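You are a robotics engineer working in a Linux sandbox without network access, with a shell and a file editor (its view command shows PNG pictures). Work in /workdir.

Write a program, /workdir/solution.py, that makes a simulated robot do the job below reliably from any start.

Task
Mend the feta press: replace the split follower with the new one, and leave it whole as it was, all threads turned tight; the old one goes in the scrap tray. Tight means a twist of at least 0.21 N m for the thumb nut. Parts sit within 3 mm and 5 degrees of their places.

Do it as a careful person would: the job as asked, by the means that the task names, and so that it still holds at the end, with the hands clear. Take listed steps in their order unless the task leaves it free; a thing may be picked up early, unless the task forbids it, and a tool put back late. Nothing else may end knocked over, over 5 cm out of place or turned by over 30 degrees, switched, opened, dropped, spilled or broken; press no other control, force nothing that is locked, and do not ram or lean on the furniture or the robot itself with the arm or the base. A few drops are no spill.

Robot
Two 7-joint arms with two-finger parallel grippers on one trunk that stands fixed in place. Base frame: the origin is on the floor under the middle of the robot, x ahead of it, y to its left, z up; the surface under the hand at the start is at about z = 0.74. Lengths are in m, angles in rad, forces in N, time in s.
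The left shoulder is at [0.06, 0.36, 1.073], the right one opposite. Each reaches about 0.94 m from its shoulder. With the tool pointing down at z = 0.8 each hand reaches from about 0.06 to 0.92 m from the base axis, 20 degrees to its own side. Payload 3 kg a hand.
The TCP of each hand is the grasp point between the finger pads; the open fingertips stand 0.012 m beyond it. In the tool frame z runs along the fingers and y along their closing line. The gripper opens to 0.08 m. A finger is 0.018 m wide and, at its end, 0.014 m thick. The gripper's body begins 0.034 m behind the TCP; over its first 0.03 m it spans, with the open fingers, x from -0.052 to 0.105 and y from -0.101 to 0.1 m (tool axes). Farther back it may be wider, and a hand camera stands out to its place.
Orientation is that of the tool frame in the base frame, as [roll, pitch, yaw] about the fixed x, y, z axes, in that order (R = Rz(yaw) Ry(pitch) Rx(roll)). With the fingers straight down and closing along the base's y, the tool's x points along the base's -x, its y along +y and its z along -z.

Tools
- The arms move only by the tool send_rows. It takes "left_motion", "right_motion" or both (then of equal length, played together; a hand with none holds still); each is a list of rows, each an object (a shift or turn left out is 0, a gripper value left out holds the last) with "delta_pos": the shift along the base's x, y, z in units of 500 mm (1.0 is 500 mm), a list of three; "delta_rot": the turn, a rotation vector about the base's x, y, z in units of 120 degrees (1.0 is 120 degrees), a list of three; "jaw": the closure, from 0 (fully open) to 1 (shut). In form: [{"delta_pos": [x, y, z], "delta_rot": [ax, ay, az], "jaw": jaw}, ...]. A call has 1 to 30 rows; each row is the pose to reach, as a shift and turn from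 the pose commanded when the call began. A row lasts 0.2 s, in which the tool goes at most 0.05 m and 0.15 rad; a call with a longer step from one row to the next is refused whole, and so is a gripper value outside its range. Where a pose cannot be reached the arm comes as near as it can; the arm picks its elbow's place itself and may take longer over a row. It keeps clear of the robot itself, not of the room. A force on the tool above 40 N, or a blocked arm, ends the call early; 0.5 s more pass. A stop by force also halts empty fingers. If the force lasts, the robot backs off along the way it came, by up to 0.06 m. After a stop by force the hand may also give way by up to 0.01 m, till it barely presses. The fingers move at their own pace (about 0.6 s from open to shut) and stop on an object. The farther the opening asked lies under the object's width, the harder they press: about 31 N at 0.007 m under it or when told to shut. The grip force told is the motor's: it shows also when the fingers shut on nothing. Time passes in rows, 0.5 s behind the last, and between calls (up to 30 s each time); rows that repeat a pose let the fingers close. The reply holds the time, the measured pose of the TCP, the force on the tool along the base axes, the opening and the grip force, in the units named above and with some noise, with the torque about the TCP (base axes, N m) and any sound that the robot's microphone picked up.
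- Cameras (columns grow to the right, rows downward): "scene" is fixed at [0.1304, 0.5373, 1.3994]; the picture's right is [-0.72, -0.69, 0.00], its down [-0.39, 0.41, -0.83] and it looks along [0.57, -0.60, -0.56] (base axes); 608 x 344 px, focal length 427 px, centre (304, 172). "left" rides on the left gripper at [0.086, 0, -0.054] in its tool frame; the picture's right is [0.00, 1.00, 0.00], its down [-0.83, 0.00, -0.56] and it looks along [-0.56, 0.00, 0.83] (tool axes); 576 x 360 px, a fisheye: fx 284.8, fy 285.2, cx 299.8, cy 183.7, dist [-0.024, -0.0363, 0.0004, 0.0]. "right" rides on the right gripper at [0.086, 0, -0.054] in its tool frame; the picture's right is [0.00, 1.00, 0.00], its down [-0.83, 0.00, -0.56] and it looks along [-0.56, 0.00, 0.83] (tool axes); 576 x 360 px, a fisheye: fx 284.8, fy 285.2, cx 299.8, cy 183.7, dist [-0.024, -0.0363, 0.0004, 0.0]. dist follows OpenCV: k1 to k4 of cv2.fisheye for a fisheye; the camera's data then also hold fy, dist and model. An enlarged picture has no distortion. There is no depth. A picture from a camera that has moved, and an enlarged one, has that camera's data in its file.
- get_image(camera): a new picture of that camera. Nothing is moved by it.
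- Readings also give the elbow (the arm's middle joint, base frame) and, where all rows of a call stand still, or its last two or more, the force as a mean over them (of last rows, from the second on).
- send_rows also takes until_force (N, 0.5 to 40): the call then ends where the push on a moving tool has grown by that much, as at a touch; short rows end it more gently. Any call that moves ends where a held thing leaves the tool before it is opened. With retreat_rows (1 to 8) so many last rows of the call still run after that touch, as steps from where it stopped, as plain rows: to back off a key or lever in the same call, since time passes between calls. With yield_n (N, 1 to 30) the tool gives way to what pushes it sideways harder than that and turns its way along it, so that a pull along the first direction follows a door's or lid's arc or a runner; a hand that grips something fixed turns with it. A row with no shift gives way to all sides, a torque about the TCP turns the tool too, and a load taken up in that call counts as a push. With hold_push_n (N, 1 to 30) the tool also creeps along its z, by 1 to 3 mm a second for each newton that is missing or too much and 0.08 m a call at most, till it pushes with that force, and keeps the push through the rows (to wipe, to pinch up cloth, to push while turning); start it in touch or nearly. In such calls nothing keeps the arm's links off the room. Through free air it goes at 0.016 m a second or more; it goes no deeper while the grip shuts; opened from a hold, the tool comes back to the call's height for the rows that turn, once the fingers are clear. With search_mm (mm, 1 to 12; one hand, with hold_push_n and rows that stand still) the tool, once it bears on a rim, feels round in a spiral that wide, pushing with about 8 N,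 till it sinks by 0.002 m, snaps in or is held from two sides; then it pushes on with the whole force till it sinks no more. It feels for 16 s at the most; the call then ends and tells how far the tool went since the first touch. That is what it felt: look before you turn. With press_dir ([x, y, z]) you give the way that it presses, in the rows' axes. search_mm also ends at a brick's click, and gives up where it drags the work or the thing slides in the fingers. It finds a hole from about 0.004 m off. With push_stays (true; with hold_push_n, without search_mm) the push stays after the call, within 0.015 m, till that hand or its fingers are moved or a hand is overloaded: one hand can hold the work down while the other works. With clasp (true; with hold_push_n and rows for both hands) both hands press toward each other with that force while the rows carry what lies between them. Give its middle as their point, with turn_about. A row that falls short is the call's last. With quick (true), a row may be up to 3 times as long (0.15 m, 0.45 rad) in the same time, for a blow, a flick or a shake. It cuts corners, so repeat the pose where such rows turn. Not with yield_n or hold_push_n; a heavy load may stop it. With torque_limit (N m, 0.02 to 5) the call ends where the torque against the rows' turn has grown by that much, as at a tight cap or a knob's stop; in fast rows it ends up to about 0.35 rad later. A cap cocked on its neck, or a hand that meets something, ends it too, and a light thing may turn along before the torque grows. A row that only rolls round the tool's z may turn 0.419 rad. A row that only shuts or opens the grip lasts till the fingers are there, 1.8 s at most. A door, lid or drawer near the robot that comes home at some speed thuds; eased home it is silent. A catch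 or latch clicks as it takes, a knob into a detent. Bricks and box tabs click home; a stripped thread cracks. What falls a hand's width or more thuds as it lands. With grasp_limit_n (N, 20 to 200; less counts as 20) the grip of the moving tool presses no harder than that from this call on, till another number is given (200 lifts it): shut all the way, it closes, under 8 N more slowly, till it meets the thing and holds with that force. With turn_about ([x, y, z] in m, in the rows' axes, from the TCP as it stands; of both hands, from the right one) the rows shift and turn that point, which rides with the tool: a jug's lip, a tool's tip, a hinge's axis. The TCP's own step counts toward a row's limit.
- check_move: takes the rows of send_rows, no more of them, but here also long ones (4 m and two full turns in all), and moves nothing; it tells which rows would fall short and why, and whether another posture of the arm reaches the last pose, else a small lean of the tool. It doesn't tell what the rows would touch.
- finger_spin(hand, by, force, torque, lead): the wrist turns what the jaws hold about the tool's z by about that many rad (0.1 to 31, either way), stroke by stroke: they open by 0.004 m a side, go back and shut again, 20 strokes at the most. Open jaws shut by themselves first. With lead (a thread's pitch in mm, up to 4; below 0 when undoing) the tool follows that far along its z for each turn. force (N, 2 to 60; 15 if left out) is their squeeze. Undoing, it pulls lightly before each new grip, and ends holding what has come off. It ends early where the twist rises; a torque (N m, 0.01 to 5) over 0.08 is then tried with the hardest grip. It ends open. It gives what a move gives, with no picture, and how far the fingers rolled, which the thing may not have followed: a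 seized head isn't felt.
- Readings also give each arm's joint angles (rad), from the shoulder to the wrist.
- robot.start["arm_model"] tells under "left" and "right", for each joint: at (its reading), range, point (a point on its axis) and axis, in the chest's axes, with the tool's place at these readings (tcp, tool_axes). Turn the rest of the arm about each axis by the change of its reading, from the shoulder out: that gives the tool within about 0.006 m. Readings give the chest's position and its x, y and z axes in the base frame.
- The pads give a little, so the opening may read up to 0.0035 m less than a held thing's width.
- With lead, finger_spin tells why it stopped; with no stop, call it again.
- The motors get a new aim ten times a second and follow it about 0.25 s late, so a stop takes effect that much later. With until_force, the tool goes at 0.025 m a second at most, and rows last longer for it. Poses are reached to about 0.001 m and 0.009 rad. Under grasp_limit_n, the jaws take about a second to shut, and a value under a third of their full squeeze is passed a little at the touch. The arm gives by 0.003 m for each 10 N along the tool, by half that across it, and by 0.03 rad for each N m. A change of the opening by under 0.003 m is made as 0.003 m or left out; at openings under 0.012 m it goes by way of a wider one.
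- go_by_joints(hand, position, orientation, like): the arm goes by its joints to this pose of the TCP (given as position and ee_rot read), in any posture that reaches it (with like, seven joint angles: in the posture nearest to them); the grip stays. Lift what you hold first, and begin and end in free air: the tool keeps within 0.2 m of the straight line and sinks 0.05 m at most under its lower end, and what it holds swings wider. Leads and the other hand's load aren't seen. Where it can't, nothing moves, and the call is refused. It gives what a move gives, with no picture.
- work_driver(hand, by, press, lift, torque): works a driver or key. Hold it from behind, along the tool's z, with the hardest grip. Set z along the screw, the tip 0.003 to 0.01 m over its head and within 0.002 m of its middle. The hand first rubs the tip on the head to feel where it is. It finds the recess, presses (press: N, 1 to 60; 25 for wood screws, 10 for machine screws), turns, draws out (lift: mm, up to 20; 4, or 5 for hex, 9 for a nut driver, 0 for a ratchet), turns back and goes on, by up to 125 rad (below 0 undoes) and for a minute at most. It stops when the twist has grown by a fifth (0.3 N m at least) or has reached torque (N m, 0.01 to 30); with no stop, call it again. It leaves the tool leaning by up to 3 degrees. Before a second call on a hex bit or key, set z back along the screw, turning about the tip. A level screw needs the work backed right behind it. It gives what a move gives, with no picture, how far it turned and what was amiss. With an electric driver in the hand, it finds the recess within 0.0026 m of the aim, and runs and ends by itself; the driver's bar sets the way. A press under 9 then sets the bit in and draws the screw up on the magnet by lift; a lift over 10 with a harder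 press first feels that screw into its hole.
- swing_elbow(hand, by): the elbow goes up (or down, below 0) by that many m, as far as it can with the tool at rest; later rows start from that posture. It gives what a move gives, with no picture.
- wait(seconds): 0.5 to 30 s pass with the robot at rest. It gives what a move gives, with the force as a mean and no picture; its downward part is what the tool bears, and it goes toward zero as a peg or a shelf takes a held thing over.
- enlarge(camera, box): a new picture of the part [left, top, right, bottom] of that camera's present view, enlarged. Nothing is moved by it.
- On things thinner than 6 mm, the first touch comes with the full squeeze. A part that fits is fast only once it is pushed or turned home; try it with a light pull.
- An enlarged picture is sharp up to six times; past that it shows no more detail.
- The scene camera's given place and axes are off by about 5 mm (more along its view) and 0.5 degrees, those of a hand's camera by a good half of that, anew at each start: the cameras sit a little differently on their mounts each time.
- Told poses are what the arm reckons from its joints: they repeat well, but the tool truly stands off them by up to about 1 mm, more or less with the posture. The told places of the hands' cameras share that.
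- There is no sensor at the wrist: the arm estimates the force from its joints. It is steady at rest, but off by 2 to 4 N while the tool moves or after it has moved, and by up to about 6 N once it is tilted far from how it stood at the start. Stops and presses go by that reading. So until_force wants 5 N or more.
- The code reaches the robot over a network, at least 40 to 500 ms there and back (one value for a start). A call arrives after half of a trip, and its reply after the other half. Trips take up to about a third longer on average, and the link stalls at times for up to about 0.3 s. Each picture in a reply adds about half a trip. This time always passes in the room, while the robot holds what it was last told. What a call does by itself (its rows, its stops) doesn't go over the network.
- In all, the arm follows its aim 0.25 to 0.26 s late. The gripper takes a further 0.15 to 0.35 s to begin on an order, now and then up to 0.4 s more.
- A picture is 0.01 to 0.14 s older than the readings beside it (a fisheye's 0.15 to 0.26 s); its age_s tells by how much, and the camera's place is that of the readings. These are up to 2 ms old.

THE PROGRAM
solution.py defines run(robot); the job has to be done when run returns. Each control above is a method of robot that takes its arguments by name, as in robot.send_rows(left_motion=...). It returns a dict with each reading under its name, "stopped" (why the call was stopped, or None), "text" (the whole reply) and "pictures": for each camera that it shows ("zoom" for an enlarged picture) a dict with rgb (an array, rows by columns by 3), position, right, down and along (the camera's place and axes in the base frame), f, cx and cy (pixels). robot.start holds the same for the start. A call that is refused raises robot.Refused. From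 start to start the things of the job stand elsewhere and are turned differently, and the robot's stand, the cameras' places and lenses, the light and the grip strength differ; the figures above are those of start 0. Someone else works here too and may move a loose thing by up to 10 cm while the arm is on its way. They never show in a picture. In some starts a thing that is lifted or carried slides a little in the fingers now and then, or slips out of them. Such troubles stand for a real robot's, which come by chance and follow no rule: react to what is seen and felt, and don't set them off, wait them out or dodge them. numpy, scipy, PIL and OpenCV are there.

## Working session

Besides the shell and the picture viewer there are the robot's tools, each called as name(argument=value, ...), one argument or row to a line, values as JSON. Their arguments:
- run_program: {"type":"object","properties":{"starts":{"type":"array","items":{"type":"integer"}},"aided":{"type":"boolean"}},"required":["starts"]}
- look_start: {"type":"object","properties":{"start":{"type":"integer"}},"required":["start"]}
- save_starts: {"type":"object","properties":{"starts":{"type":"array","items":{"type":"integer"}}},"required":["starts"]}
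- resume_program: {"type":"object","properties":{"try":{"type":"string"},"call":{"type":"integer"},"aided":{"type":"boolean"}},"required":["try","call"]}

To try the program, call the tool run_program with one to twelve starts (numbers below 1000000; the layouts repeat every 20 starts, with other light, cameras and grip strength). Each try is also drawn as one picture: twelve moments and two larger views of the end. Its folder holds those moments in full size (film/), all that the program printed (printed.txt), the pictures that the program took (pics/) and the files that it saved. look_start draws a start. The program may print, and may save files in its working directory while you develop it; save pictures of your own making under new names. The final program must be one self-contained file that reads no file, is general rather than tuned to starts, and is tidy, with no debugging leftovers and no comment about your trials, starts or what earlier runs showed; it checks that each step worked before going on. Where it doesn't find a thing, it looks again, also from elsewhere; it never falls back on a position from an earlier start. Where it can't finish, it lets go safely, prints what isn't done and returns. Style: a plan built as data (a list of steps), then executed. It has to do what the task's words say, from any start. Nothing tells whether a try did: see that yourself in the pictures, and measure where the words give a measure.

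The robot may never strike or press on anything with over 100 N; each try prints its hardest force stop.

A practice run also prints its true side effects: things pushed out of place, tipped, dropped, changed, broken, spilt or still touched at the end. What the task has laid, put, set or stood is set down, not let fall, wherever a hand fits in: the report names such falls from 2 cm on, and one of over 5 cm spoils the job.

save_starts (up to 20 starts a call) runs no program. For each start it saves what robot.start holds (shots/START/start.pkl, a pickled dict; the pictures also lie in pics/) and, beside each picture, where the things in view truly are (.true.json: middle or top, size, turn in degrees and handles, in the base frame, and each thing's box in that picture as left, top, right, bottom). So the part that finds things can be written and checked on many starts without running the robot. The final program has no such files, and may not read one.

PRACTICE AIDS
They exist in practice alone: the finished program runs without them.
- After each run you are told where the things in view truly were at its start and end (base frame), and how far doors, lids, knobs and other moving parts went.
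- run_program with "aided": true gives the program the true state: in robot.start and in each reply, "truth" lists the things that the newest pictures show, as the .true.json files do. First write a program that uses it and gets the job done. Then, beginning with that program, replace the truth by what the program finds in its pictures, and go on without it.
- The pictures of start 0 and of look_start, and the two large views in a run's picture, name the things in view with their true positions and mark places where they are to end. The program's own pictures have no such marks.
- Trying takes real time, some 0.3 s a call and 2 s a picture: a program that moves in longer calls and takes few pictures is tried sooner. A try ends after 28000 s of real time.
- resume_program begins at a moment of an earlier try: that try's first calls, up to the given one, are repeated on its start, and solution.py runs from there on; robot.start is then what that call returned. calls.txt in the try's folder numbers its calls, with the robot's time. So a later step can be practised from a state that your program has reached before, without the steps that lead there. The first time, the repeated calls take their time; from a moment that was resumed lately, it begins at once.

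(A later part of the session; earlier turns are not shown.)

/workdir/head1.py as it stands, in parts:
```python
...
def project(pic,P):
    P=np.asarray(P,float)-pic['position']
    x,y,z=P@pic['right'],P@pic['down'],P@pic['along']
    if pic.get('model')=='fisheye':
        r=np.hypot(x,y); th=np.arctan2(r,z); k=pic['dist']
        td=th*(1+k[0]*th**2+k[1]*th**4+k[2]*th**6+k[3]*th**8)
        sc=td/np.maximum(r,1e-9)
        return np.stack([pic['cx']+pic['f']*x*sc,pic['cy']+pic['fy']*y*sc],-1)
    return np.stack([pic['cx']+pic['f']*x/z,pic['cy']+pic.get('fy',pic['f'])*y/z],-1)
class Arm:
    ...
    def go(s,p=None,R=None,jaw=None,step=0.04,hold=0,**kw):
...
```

View /workdir/v/a.png

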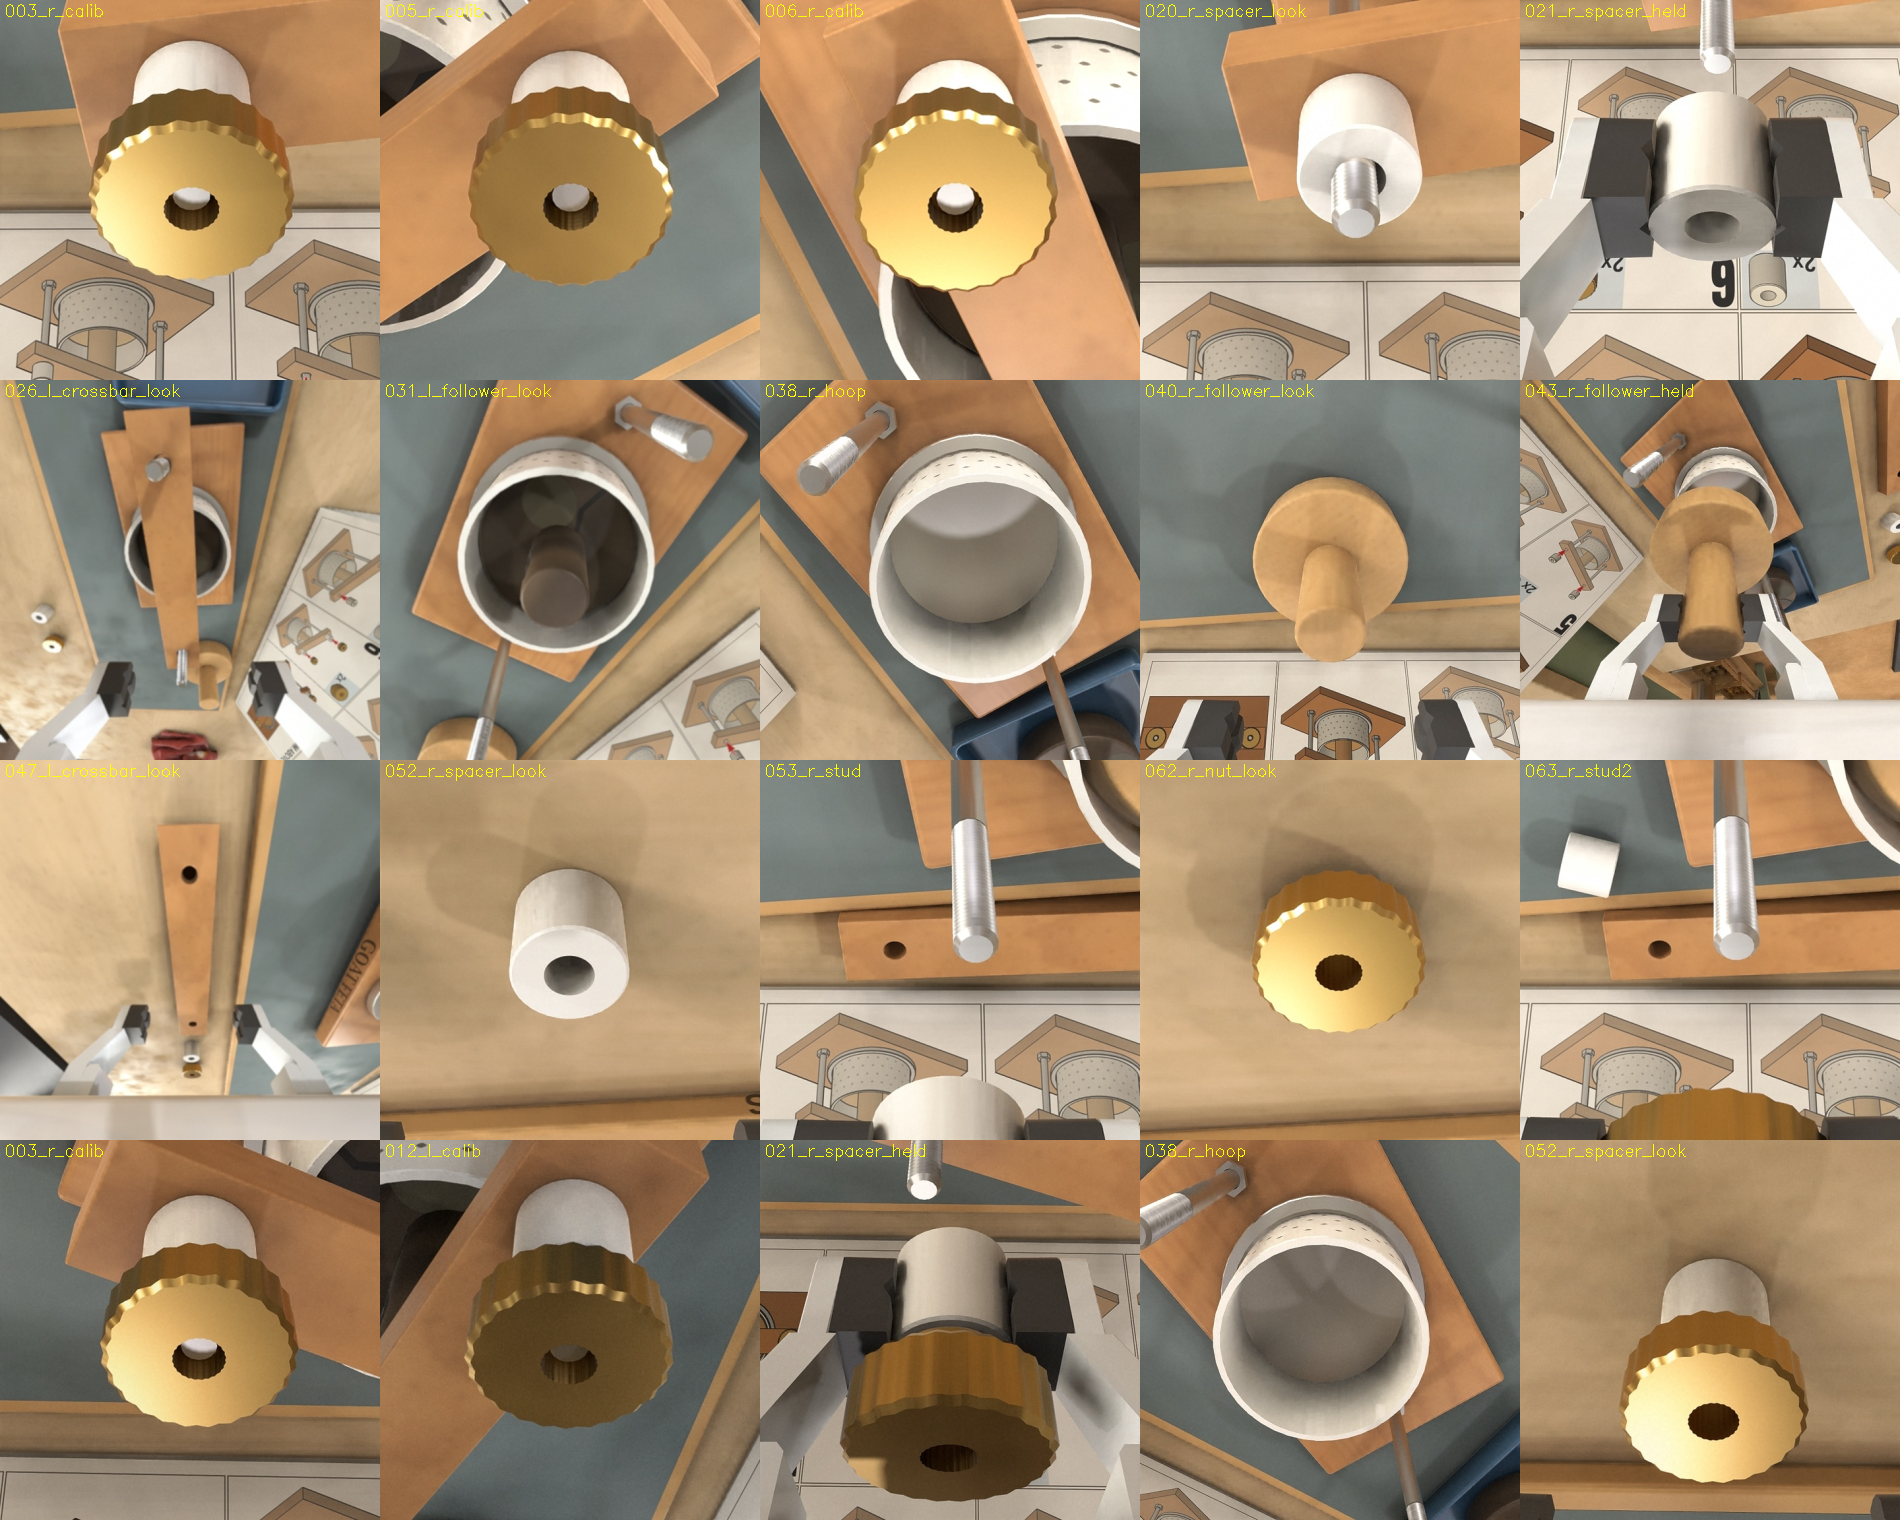

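```bash
mkdir -p /workdir/src; cd /workdir/src; cat > a_head.py <<'E'
"""Mend the feta press: swap its split follower for the new one and put it together again.

Parts are found by fitting the outlines of simple solid models to the edges in the hand
cameras' pictures. The job is the list PLAN at the end of this file; every step checks its result.
Lengths are in m, except in the part models, which are written in mm.
"""
from dataclasses import dataclass, field

import cv2
import numpy as np
from scipy.spatial.transform import Rotation

cv2.setNumThreads(1)

MM = 0.001
UP = np.array([0.0, 0.0, 1.0])


class Trouble(Exception):
    """A step did not work out; it may be tried again."""


def turn(yaw):
    return Rotation.from_rotvec(yaw * UP).as_matrix()


def rotvec(matrix):
    return Rotation.from_matrix(matrix).as_rotvec()


def spin(vector):
    return Rotation.from_rotvec(vector).as_matrix()


def wrap(angle, period=2 * np.pi):
    return (angle + period / 2) % period - period / 2


def gap(a, b):
    """Level distance between two points."""
    return float(np.hypot(a[0] - b[0], a[1] - b[1]))


def at_height(point, z):
    return np.array([point[0], point[1], z])


@dataclass
class Pose:
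    p: np.ndarray
    R: np.ndarray = field(default_factory=lambda: np.eye(3))

    def __call__(self, points):
        return np.asarray(points) @ self.R.T + self.p

    def __mul__(self, other):
        return Pose(self(other.p), self.R @ other.R)

    def inverse(self):
        return Pose(-self.R.T @ self.p, self.R.T)

    def shifted(self, by):
        return Pose(self.p + by, self.R)

    @property
    def yaw(self):
        return float(np.arctan2(self.R[1, 0], self.R[0, 0]))

    @property
    def tilt(self):
        return float(np.arccos(np.clip(self.R[2, 2], -1, 1)))

E
cat > b_shapes.py <<'E'

# ---------------------------------------------------------------- models of the things

@dataclass
class Solid:
    """An upright cylinder (half is its radius) or box (half is a pair), in m."""
    centre: np.ndarray
    half: object
    z0: float
    z1: float
    drawn: bool = True

    def blocks(self, points, eye, slack):
        """Which of the points this solid hides from the eye."""
        start = points - [*self.centre, 0.0]
        ray = eye - points
        ray = np.where(np.abs(ray) < 1e-9, 1e-9, ray)
        spans = [np.array([self.z0 + slack - start[:, 2], self.z1 - slack - start[:, 2]]) / ray[:, 2]]
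        if np.isscalar(self.half):
            a = (ray[:, :2] ** 2).sum(1)
            b = (ray[:, :2] * start[:, :2]).sum(1)
            c = (start[:, :2] ** 2).sum(1) - (self.half - slack) ** 2
            root = np.sqrt(np.maximum(b * b - a * c, 0))
            spans.append(np.array([-b - root, -b + root]) / a)
        else:
            for k in (0, 1):
                half = self.half[k] - slack
                spans.append(np.array([-half - start[:, k], half - start[:, k]]) / ray[:, k])
        enter = np.max([s.min(0) for s in spans], 0)
        leave = np.min([s.max(0) for s in spans], 0)
        return np.minimum(leave, 1) > np.maximum(enter, 0)

    def edges(self, eye, step):
        """Points and tangents along the edges and, for a cylinder, its two flanks as the eye sees them."""
        x, y = self.centre
        if np.isscalar(self.half):
            lines = [circle(x, y, z, self.half, step) for z in (self.z0, self.z1)]
            bearing = np.arctan2(eye[1] - y, eye[0] - x)
            spread = np.arccos(min(1.0, self.half / max(gap(eye, self.centre), 1e-9)))
            feet = [(x + self.half * np.cos(a), y + self.half * np.sin(a))
                    for a in (bearing - spread, bearing + spread)]
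        else:
            feet = [(x + i * self.half[0], y + j * self.half[1]) for i, j in ((1, 1), (1, -1), (-1, -1), (-1, 1))]
            lines = [segment((*feet[k - 1], z), (*feet[k], z), step) for k in range(4) for z in (self.z0, self.z1)]
        return lines + [segment((*foot, self.z0), (*foot, self.z1), step) for foot in feet]


def circle(x, y, z, radius, step):
    angles = np.linspace(0, 2 * np.pi, max(16, int(2 * np.pi * radius / step)), endpoint=False)
    cos, sin, zero = np.cos(angles), np.sin(angles), 0 * angles
    return np.c_[x + radius * cos, y + radius * sin, z + zero], np.c_[-sin, cos, zero]


def segment(a, b, step):
    a, b = np.array(a), np.array(b)
    length = np.linalg.norm(b - a)
    count = max(1, int(length / step))
    share = (np.arange(count)[:, None] + 0.5) / count
    return a + share * (b - a), np.tile((b - a) / length, (count, 1))


def cylinder(radius, z0, z1, x=0.0, y=0.0, drawn=True):
    return Solid(np.array([x, y]) * MM, radius * MM, z0 * MM, z1 * MM, drawn)


def box(length, width, z0, z1, x=0.0, y=0.0, drawn=True):
    return Solid(np.array([x, y]) * MM, (length / 2 * MM, width / 2 * MM), z0 * MM, z1 * MM, drawn)


@dataclass
class Shape:
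    """Solids, and rings (x, y, z, radius in mm) drawn on their faces; step is the outline's grain."""
    solids: list
    rings: list = field(default_factory=list)
    step: float = 1.5 * MM

    def outline(self, pose, eye, screens=(), coarse=1.0):
        """The edge points that the eye sees, with their tangents; screens are (shape, pose) in the way."""
        own_eye, step = pose.inverse()(eye), self.step * coarse
        lines = [line for solid in self.solids if solid.drawn for line in solid.edges(own_eye, step)]
        lines += [circle(*(np.array(ring) * MM), step / 2) for ring in self.rings]
        points, tangents = (np.vstack(column) for column in zip(*lines))
        seen = ~self.hides(points, own_eye, 0.15 * MM)
        points, tangents = pose(points[seen]), tangents[seen] @ pose.R.T
        for shape, place in screens:
            seen = ~shape.hides(place.inverse()(points), place.inverse()(eye), 0.15 * MM)
            points, tangents = points[seen], tangents[seen]
        return points, tangents

    def hides(self, points, eye, slack):
        return np.any([solid.blocks(points, eye, slack) for solid in self.solids], 0)

E
cat > c_models.py <<'E'

def plain(solid):
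    return Solid(solid.centre, solid.half, solid.z0, solid.z1, False)


NUT = Shape([cylinder(15.6, 5.5, 15.4), cylinder(9, 0, 5.5)], [(0, 0, 16, 4.2)])
SPACER = Shape([cylinder(11, 0, 20)], [(0, 0, 20, 4.6)])
BAR = Shape([box(32, 196, 0, 16)], [(0, 75, 16, 5), (0, -75, 16, 5)], 4 * MM)
FOLLOWER = Shape([cylinder(43.5, 0, 20), cylinder(15, 20, 90)], step=3 * MM)
HOOP = Shape([cylinder(48, 0, 60)], [(0, 0, 60, 45)], 4 * MM)
STUD = Shape([cylinder(4, -30, -2)], [(0, 0, 0, 2.9)], 0.8 * MM)
BASE = Shape([box(130, 200, 0, 20), cylinder(4, 26, 156, y=75), cylinder(4, 26, 156, y=-75)], step=4 * MM)
TRAY = Shape([box(140, 140, 0, 25)], step=4 * MM)
E
cat > d_vision.py <<'E'

# ---------------------------------------------------------------- seeing

@dataclass
class Fit:
    pose: Pose
    support: float


class View:
    """A picture with its camera; mount is the camera's shift and turn from where it is said to be."""

    def __init__(self, picture, mount=np.zeros(6)):
        self.picture = picture
        said = Pose(np.array(picture["position"]), np.array([picture[k] for k in ("right", "down", "along")]).T)
        self.camera = said * Pose(mount[:3], spin(mount[3:]))
        self.eye = self.camera.p
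        self.slopes = {}

    def project(self, points):
        lens = self.picture
        x, y, z = np.moveaxis((points - self.eye) @ self.camera.R, -1, 0)
        if lens.get("model") == "fisheye":
            off_axis = np.maximum(np.hypot(x, y), 1e-9)
            angle = np.minimum(np.arctan2(off_axis, z), 1.4)
            scale = angle * (1 + np.polyval([*lens["dist"][::-1], 0], angle * angle)) / off_axis
        else:
            scale = 1 / np.maximum(z, 1e-3)
        return np.stack([lens["cx"] + lens["f"] * x * scale, lens["cy"] + lens.get("fy", lens["f"]) * y * scale], -1)

    def pixel_size(self, point):
        own = self.camera.inverse()(point)
        return (np.linalg.norm(own) if self.picture.get("model") == "fisheye" else own[2]) / self.picture["f"]

    def inside(self, pixels, margin=3):
        height, width = self.picture["rgb"].shape[:2]
        return np.all((pixels > margin) & (pixels < [width - 1 - margin, height - 1 - margin]), -1)

    def colours(self, points):
        pixels = self.project(points)
        pixels = np.rint(pixels[self.inside(pixels)]).astype(int)
        return self.picture["rgb"][pixels[:, 1], pixels[:, 0]].astype(float)

    def edge_field(self, blur):
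        """Per pixel: the colour gradient's structure tensor as (trace, xx - yy, 2 xy)."""
        blur = round(float(blur), 1)
        if blur not in self.slopes:
            lab = cv2.cvtColor(self.picture["rgb"].astype(np.float32) / 255, cv2.COLOR_RGB2Lab)
            lab = cv2.GaussianBlur(lab * np.float32([1.0, 1.5, 1.5]), (0, 0), blur)
            gx, gy = (cv2.Sobel(lab, cv2.CV_32F, i, 1 - i, scale=np.hypot(blur, 1.2) / 8) for i in (1, 0))
            xx, yy, xy = (gx * gx).sum(2), (gy * gy).sum(2), (gx * gy).sum(2)
            self.slopes[blur] = np.dstack([xx + yy, xx - yy, 2 * xy])
        return self.slopes[blur]

    def sample(self, blur, pixels, normals):
        """Squared edge strength at the pixels: in all, and its excess along the normals over that across."""
        pixels = pixels.astype(np.float32)
        values = cv2.remap(self.edge_field(blur), pixels[..., 0], pixels[..., 1], cv2.INTER_LINEAR)
        nx, ny = normals[..., 0], normals[..., 1]
        return values[..., 0], values[..., 1] * (nx * nx - ny * ny) + values[..., 2] * 2 * nx * ny

    def trace(self, points, tangents):
        pixels = self.project(points)
        along = self.project(points + 0.1 * MM * tangents) - pixels
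        along /= np.maximum(np.linalg.norm(along, axis=-1, keepdims=True), 1e-9)
        return pixels, along[..., ::-1] * [1, -1]

    def search(self, shape, guesses, reach, grain, screens=(), axes=np.eye(3)[:2], keep=3):
        """The best matches of the outline on a grid that reaches so far round each guess, along two axes."""
        cells = int(np.ceil(reach / 0.025))
        half = reach / cells
        ticks = np.linspace(-half, half, 2 * int(np.ceil(half / grain)) + 1)
        shifts = np.stack(np.meshgrid(ticks, ticks), -1).reshape(-1, 2) @ axes
        middles = (2 * np.arange(cells) + 1 - cells) * half
        blur = max(1.0, round(0.6 * grain / self.pixel_size(guesses[0].p)))
        found = []
        for guess in guesses:
            for middle in np.stack(np.meshgrid(middles, middles), -1).reshape(-1, 2) @ axes:
                pose = guess.shifted(middle)
                points, tangents = shape.outline(pose, self.eye, screens, coarse=2.5)
                if len(points) < 12:
                    continue
                normals = self.trace(points, tangents)[1]
                energy, excess = self.sample(blur, self.project(points + shifts[:, None]), normals)
                match = (excess / (energy + 4.0)).mean(1)
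                found.append((match.max(), pose.shifted(shifts[match.argmax()])))
        return [pose for _, pose in sorted(found, key=lambda item: -item[0])[:keep]]

    def refine(self, shape, pose, freedom, slack, screens=(), axes=np.eye(3)):
        """Draw the outline onto the nearest edges. freedom: how far shifts and turns along axes may go."""
        freedom = np.array(freedom, float)
        free = freedom > 0
        blur = 1.0 if self.picture.get("model") == "fisheye" else 1.5
        first = max(2.5, slack / self.pixel_size(pose.p))
        moved, support = np.zeros(free.sum()), 0.0
        for reach in [*np.geomspace(first, 2.5, 5), 2.5]:
            points, tangents = shape.outline(pose, self.eye, screens)
            pixels, normals = self.trace(points, tangents)
            seen = self.inside(pixels)
            if seen.sum() < max(12, 0.4 * len(seen)):
                return Fit(pose, 0.0)
            points, pixels, normals = points[seen], pixels[seen], normals[seen]
            offsets = np.linspace(-reach - 1, reach + 1, 8 * int(reach) + 9)
            energy, excess = self.sample(blur, pixels[:, None] + offsets[:, None] * normals[:, None], normals[:, None])
            strength = np.sqrt(np.maximum(excess, 0))
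            peaks = np.zeros(strength.shape)
            peaks[:, 1:-1] = (strength[:, 1:-1] >= strength[:, :-2]) & (strength[:, 1:-1] > strength[:, 2:])
            clear = peaks * np.maximum(excess, 0) / (energy + 2.0)
            best = (clear * strength ** 0.3 * np.exp(-0.5 * (offsets / reach) ** 2)).argmax(1)
            miss, trust = offsets[best], clear[np.arange(len(best)), best]
            moves = [np.tile(a, (len(points), 1)) for a in axes] + [np.cross(a, points - pose.p) for a in axes]
            slope = np.stack([((self.project(points + 1e-4 * m) - pixels) * normals).sum(1) / 1e-4
                              for m, used in zip(moves, free) if used], 1)
            stiff, step = 1 / freedom[free] ** 2, np.zeros(free.sum())
            for _ in range(5):
                weight = 0.1 * trust / (1 + ((miss - slope @ step) / (0.45 * reach)) ** 2) ** 2
                step = np.linalg.solve(slope.T @ (weight[:, None] * slope) + np.diag(stiff),
                                       slope.T @ (weight * miss) - stiff * moved)
            moved += step
            change = np.zeros(6)
            change[free] = step
            pose = Pose(pose.p + change[:3] @ axes, spin(change[3:] @ axes) @ pose.R)
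            support = float(np.mean(trust * (np.abs(miss - slope @ step) < 2.5)))
        return Fit(pose, support)
E
cd ..; cat > vis.py <<'E'
import glob,pickle,sys
exec(''.join(open(f).read() for f in sorted(glob.glob('/workdir/src/[a-d]_*.py'))))
def draw(view,items,size=None,crop=None):
    im=view.picture['rgb'][:,:,::-1].copy(); k=2
    im=cv2.resize(im,None,fx=k,fy=k,interpolation=cv2.INTER_CUBIC)
    for shape,pose,*scr in items:
        pts,_=shape.outline(pose,view.eye,scr[0] if scr else ())
        for u in view.project(pts): cv2.circle(im,tuple(np.clip(((u+.5)*k-.5)*16,-1e6,1e6).astype(int)),24,(0,0,255),-1,cv2.LINE_AA,4)
    return im
def sheet(ims,name,cols=4,w=480):
    ims=[cv2.resize(i,(w,int(w*i.shape[0]/i.shape[1])),interpolation=cv2.INTER_AREA) for i in ims]
    H=max(i.shape[0] for i in ims); ims=[cv2.copyMakeBorder(i,0,H-i.shape[0],0,0,0) for i in ims]
    while len(ims)%cols: ims.append(ims[0]*0)
    cv2.imwrite('/workdir/v/'+name+'.png',np.vstack([np.hstack(ims[i:i+cols]) for i in range(0,len(ims),cols)]))
def load(f): return pickle.load(open(f,'rb'))
def true(d,name,near=None):
    c=[t for t in d['truth'] if t['name']==name]
    if not c: return None
    near=d['pos'] if near is None else near
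    t=min(c,key=lambda t:gap(t['centre'],near))
    return Pose(np.array([*t['centre'][:2],t['foot_top_z'][0]]),turn(np.radians(t['yaw']+90)))
def solve_mount(views,seen,z):
    rows,rhs=[],[]
    for v,P in zip(views,seen):
        q=v.camera.inverse()(P); ray=(P-v.eye)/np.linalg.norm(P-v.eye)
        W=(np.eye(3)-np.outer(ray,ray))/0.00025+np.outer(ray,ray)/0.002
        J=np.c_[v.camera.R, v.camera.R@np.cross(np.eye(3),q).T, -np.eye(3)]
        rows.append(W@J); rhs.append(-W@P)
    pr=np.diag([1/.002]*3+[1/.004]*3+[0,0,1/.0005]); 
    A=np.vstack(rows+[pr]); b=np.concatenate(rhs+[pr@np.r_[np.zeros(8),z]])
    x=np.linalg.lstsq(A,b,rcond=None)[0]
    return x[:6],x[6:],(A@x-b)[:-9].reshape(-1,3)
E
cat > t1.py <<'E'
from vis import *
import time
ims=[];M={}
for s in (12,15,18):
  for h in 'rl':
    V,P=[],[]
    for f in sorted(glob.glob(f'runs/008_start{s}/*_{h}_calib.pkl')):
        d=load(f); v=View(d['pic']); T=true(d,'thumb nut'); t0=time.time()
        c=v.search(NUT,[T],0.012,0.001)
        fit=v.refine(NUT,c[0],[.01,.01,.01,0,0,0],0.002)
        V.append(v);P.append(fit.pose.p+UP*0.016)
        print(s,h,np.round((fit.pose.p-T.p)*1000,1),round(fit.support,2),round(time.time()-t0,2))
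        if s!=15: ims.append(draw(v,[(NUT,fit.pose)]))
    m,p,r=solve_mount(V,P,0.911); M[s,h]=m
    print('mount',np.round(m*1000,1),'nut',np.round((p-T.p)*1000,1),'res',np.round(np.linalg.norm(r,axis=1)*.25,2))
    for v,Pk in zip(V,P):
        v2=View(v.picture,m); q=v2.camera(v.camera.inverse()(Pk)); print('    range err',np.round((np.linalg.norm(q-v2.eye)/np.linalg.norm(p-v2.eye)-1)*100,2),end='')
    print()
pickle.dump(M,open('mounts.pkl','wb'))
sheet(ims[:4]+ims[10:12]+ims[15:17],'a',4,480)
E
python3 t1.py
```

```text
12 r [-4.6 -0.3  2.6] 0.66 0.21
12 r [-1.9 -3.2  1.9] 0.54 0.09
12 r [ 2.1 -2.3  3.4] 0.67 0.08
12 r [-2.  -3.6  3.4] 0.71 0.09
12 r [-3.7  2.4  2.6] 0.63 0.1
mount [-0.4  1.5  3.   1.3  1.8  1.4] nut [-1.1 -0.3 16.1] res [0.22 0.14 0.23 0.24 0.21]
    range err -0.8    range err -0.15    range err -1.17    range err -0.91    range err -1.02
12 l [-2.7  0.7  3.5] 0.62 0.1
12 l [-0.8  2.8  3.7] 0.58 0.09
12 l [0.9 0.2 3.9] 0.68 0.09
12 l [-0.8  1.2  4.4] 0.62 0.09
12 l [-2.4 -0.6  2.5] 0.61 0.1
mount [-0.7  0.1  2.1  5.4  0.2  0.5] nut [-1.  -0.1 16.1] res [0.27 0.43 0.27 0.46 0.1 ]
    range err -1.22    range err -2.08    range err -1.3    range err -1.29    range err -0.46
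15 r [-3.2  1.6  4. ] 0.61 0.11
15 r [-3.5 -4.1  4.1] 0.62 0.11
15 r [ 0.3 -5.1  4.5] 0.65 0.1
15 r [-4.5 -3.8  5.1] 0.66 0.11
15 r [-2.1  2.9  4. ] 0.6 0.11
mount [-2.   0.2  3.9  0.3 -4.3 -2.1] nut [-0.7 -1.2 16.2] res [0.45 0.29 0.24 0.33 0.35]
    range err -0.39    range err -1.03    range err -0.84    range err -1.15    range err -1.32
15 l [-3.9  1.4 -0. ] 0.61 0.11
15 l [-0.6  4.1  0.1] 0.59 0.11
15 l [ 1.1  0.5 -0. ] 0.69 0.11
15 l [-1.4  2.4 -0.6] 0.7 0.12
15 l [-3.8 -1.7 -1.2] 0.63 0.1
mount [-1.1  2.9 -0.   3.3  1.6  1.5] nut [-1.2 -0.1 15.9] res [0.64 0.55 0.51 0.36 0.75]
    range err -1.13    range err -1.93    range err -0.88    range err -0.56    range err -0.75
18 r [0.2 0.6 0.4] 0.63 0.1
18 r [-1.7 -0.8  0.9] 0.64 0.11
18 r [-1.9 -0.9  0.4] 0.68 0.11
18 r [-1.4  0.4  2. ] 0.7 0.11
18 r [-1.8  0.1 -0.2] 0.58 0.11
mount [-0.1  0.3 -1.3  6.7 -3.  -1.8] nut [-1.1 -0.2 15.9] res [0.88 0.32 0.48 0.54 1.02]
    range err -0.6    range err -1.96    range err -0.95    range err -1.59    range err -1.45
18 l [-5.9  2.7  6.9] 0.64 0.11
18 l [1.1 4.2 5.3] 0.52 0.11
18 l [ 4.8 -0.1  6.3] 0.66 0.11
18 l [0.5 5.9 8. ] 0.67 0.1
18 l [-7.4 -1.6  7.5] 0.62 0.13
mount [-2.7  0.4  6.9 -0.2 -1.   0.3] nut [-0.8 -0.  16.3] res [0.23 0.2  0.26 0.33 0.41]
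    range err -1.09    range err 0.6    range err -0.47    range err -1.39    range err -2.35
```

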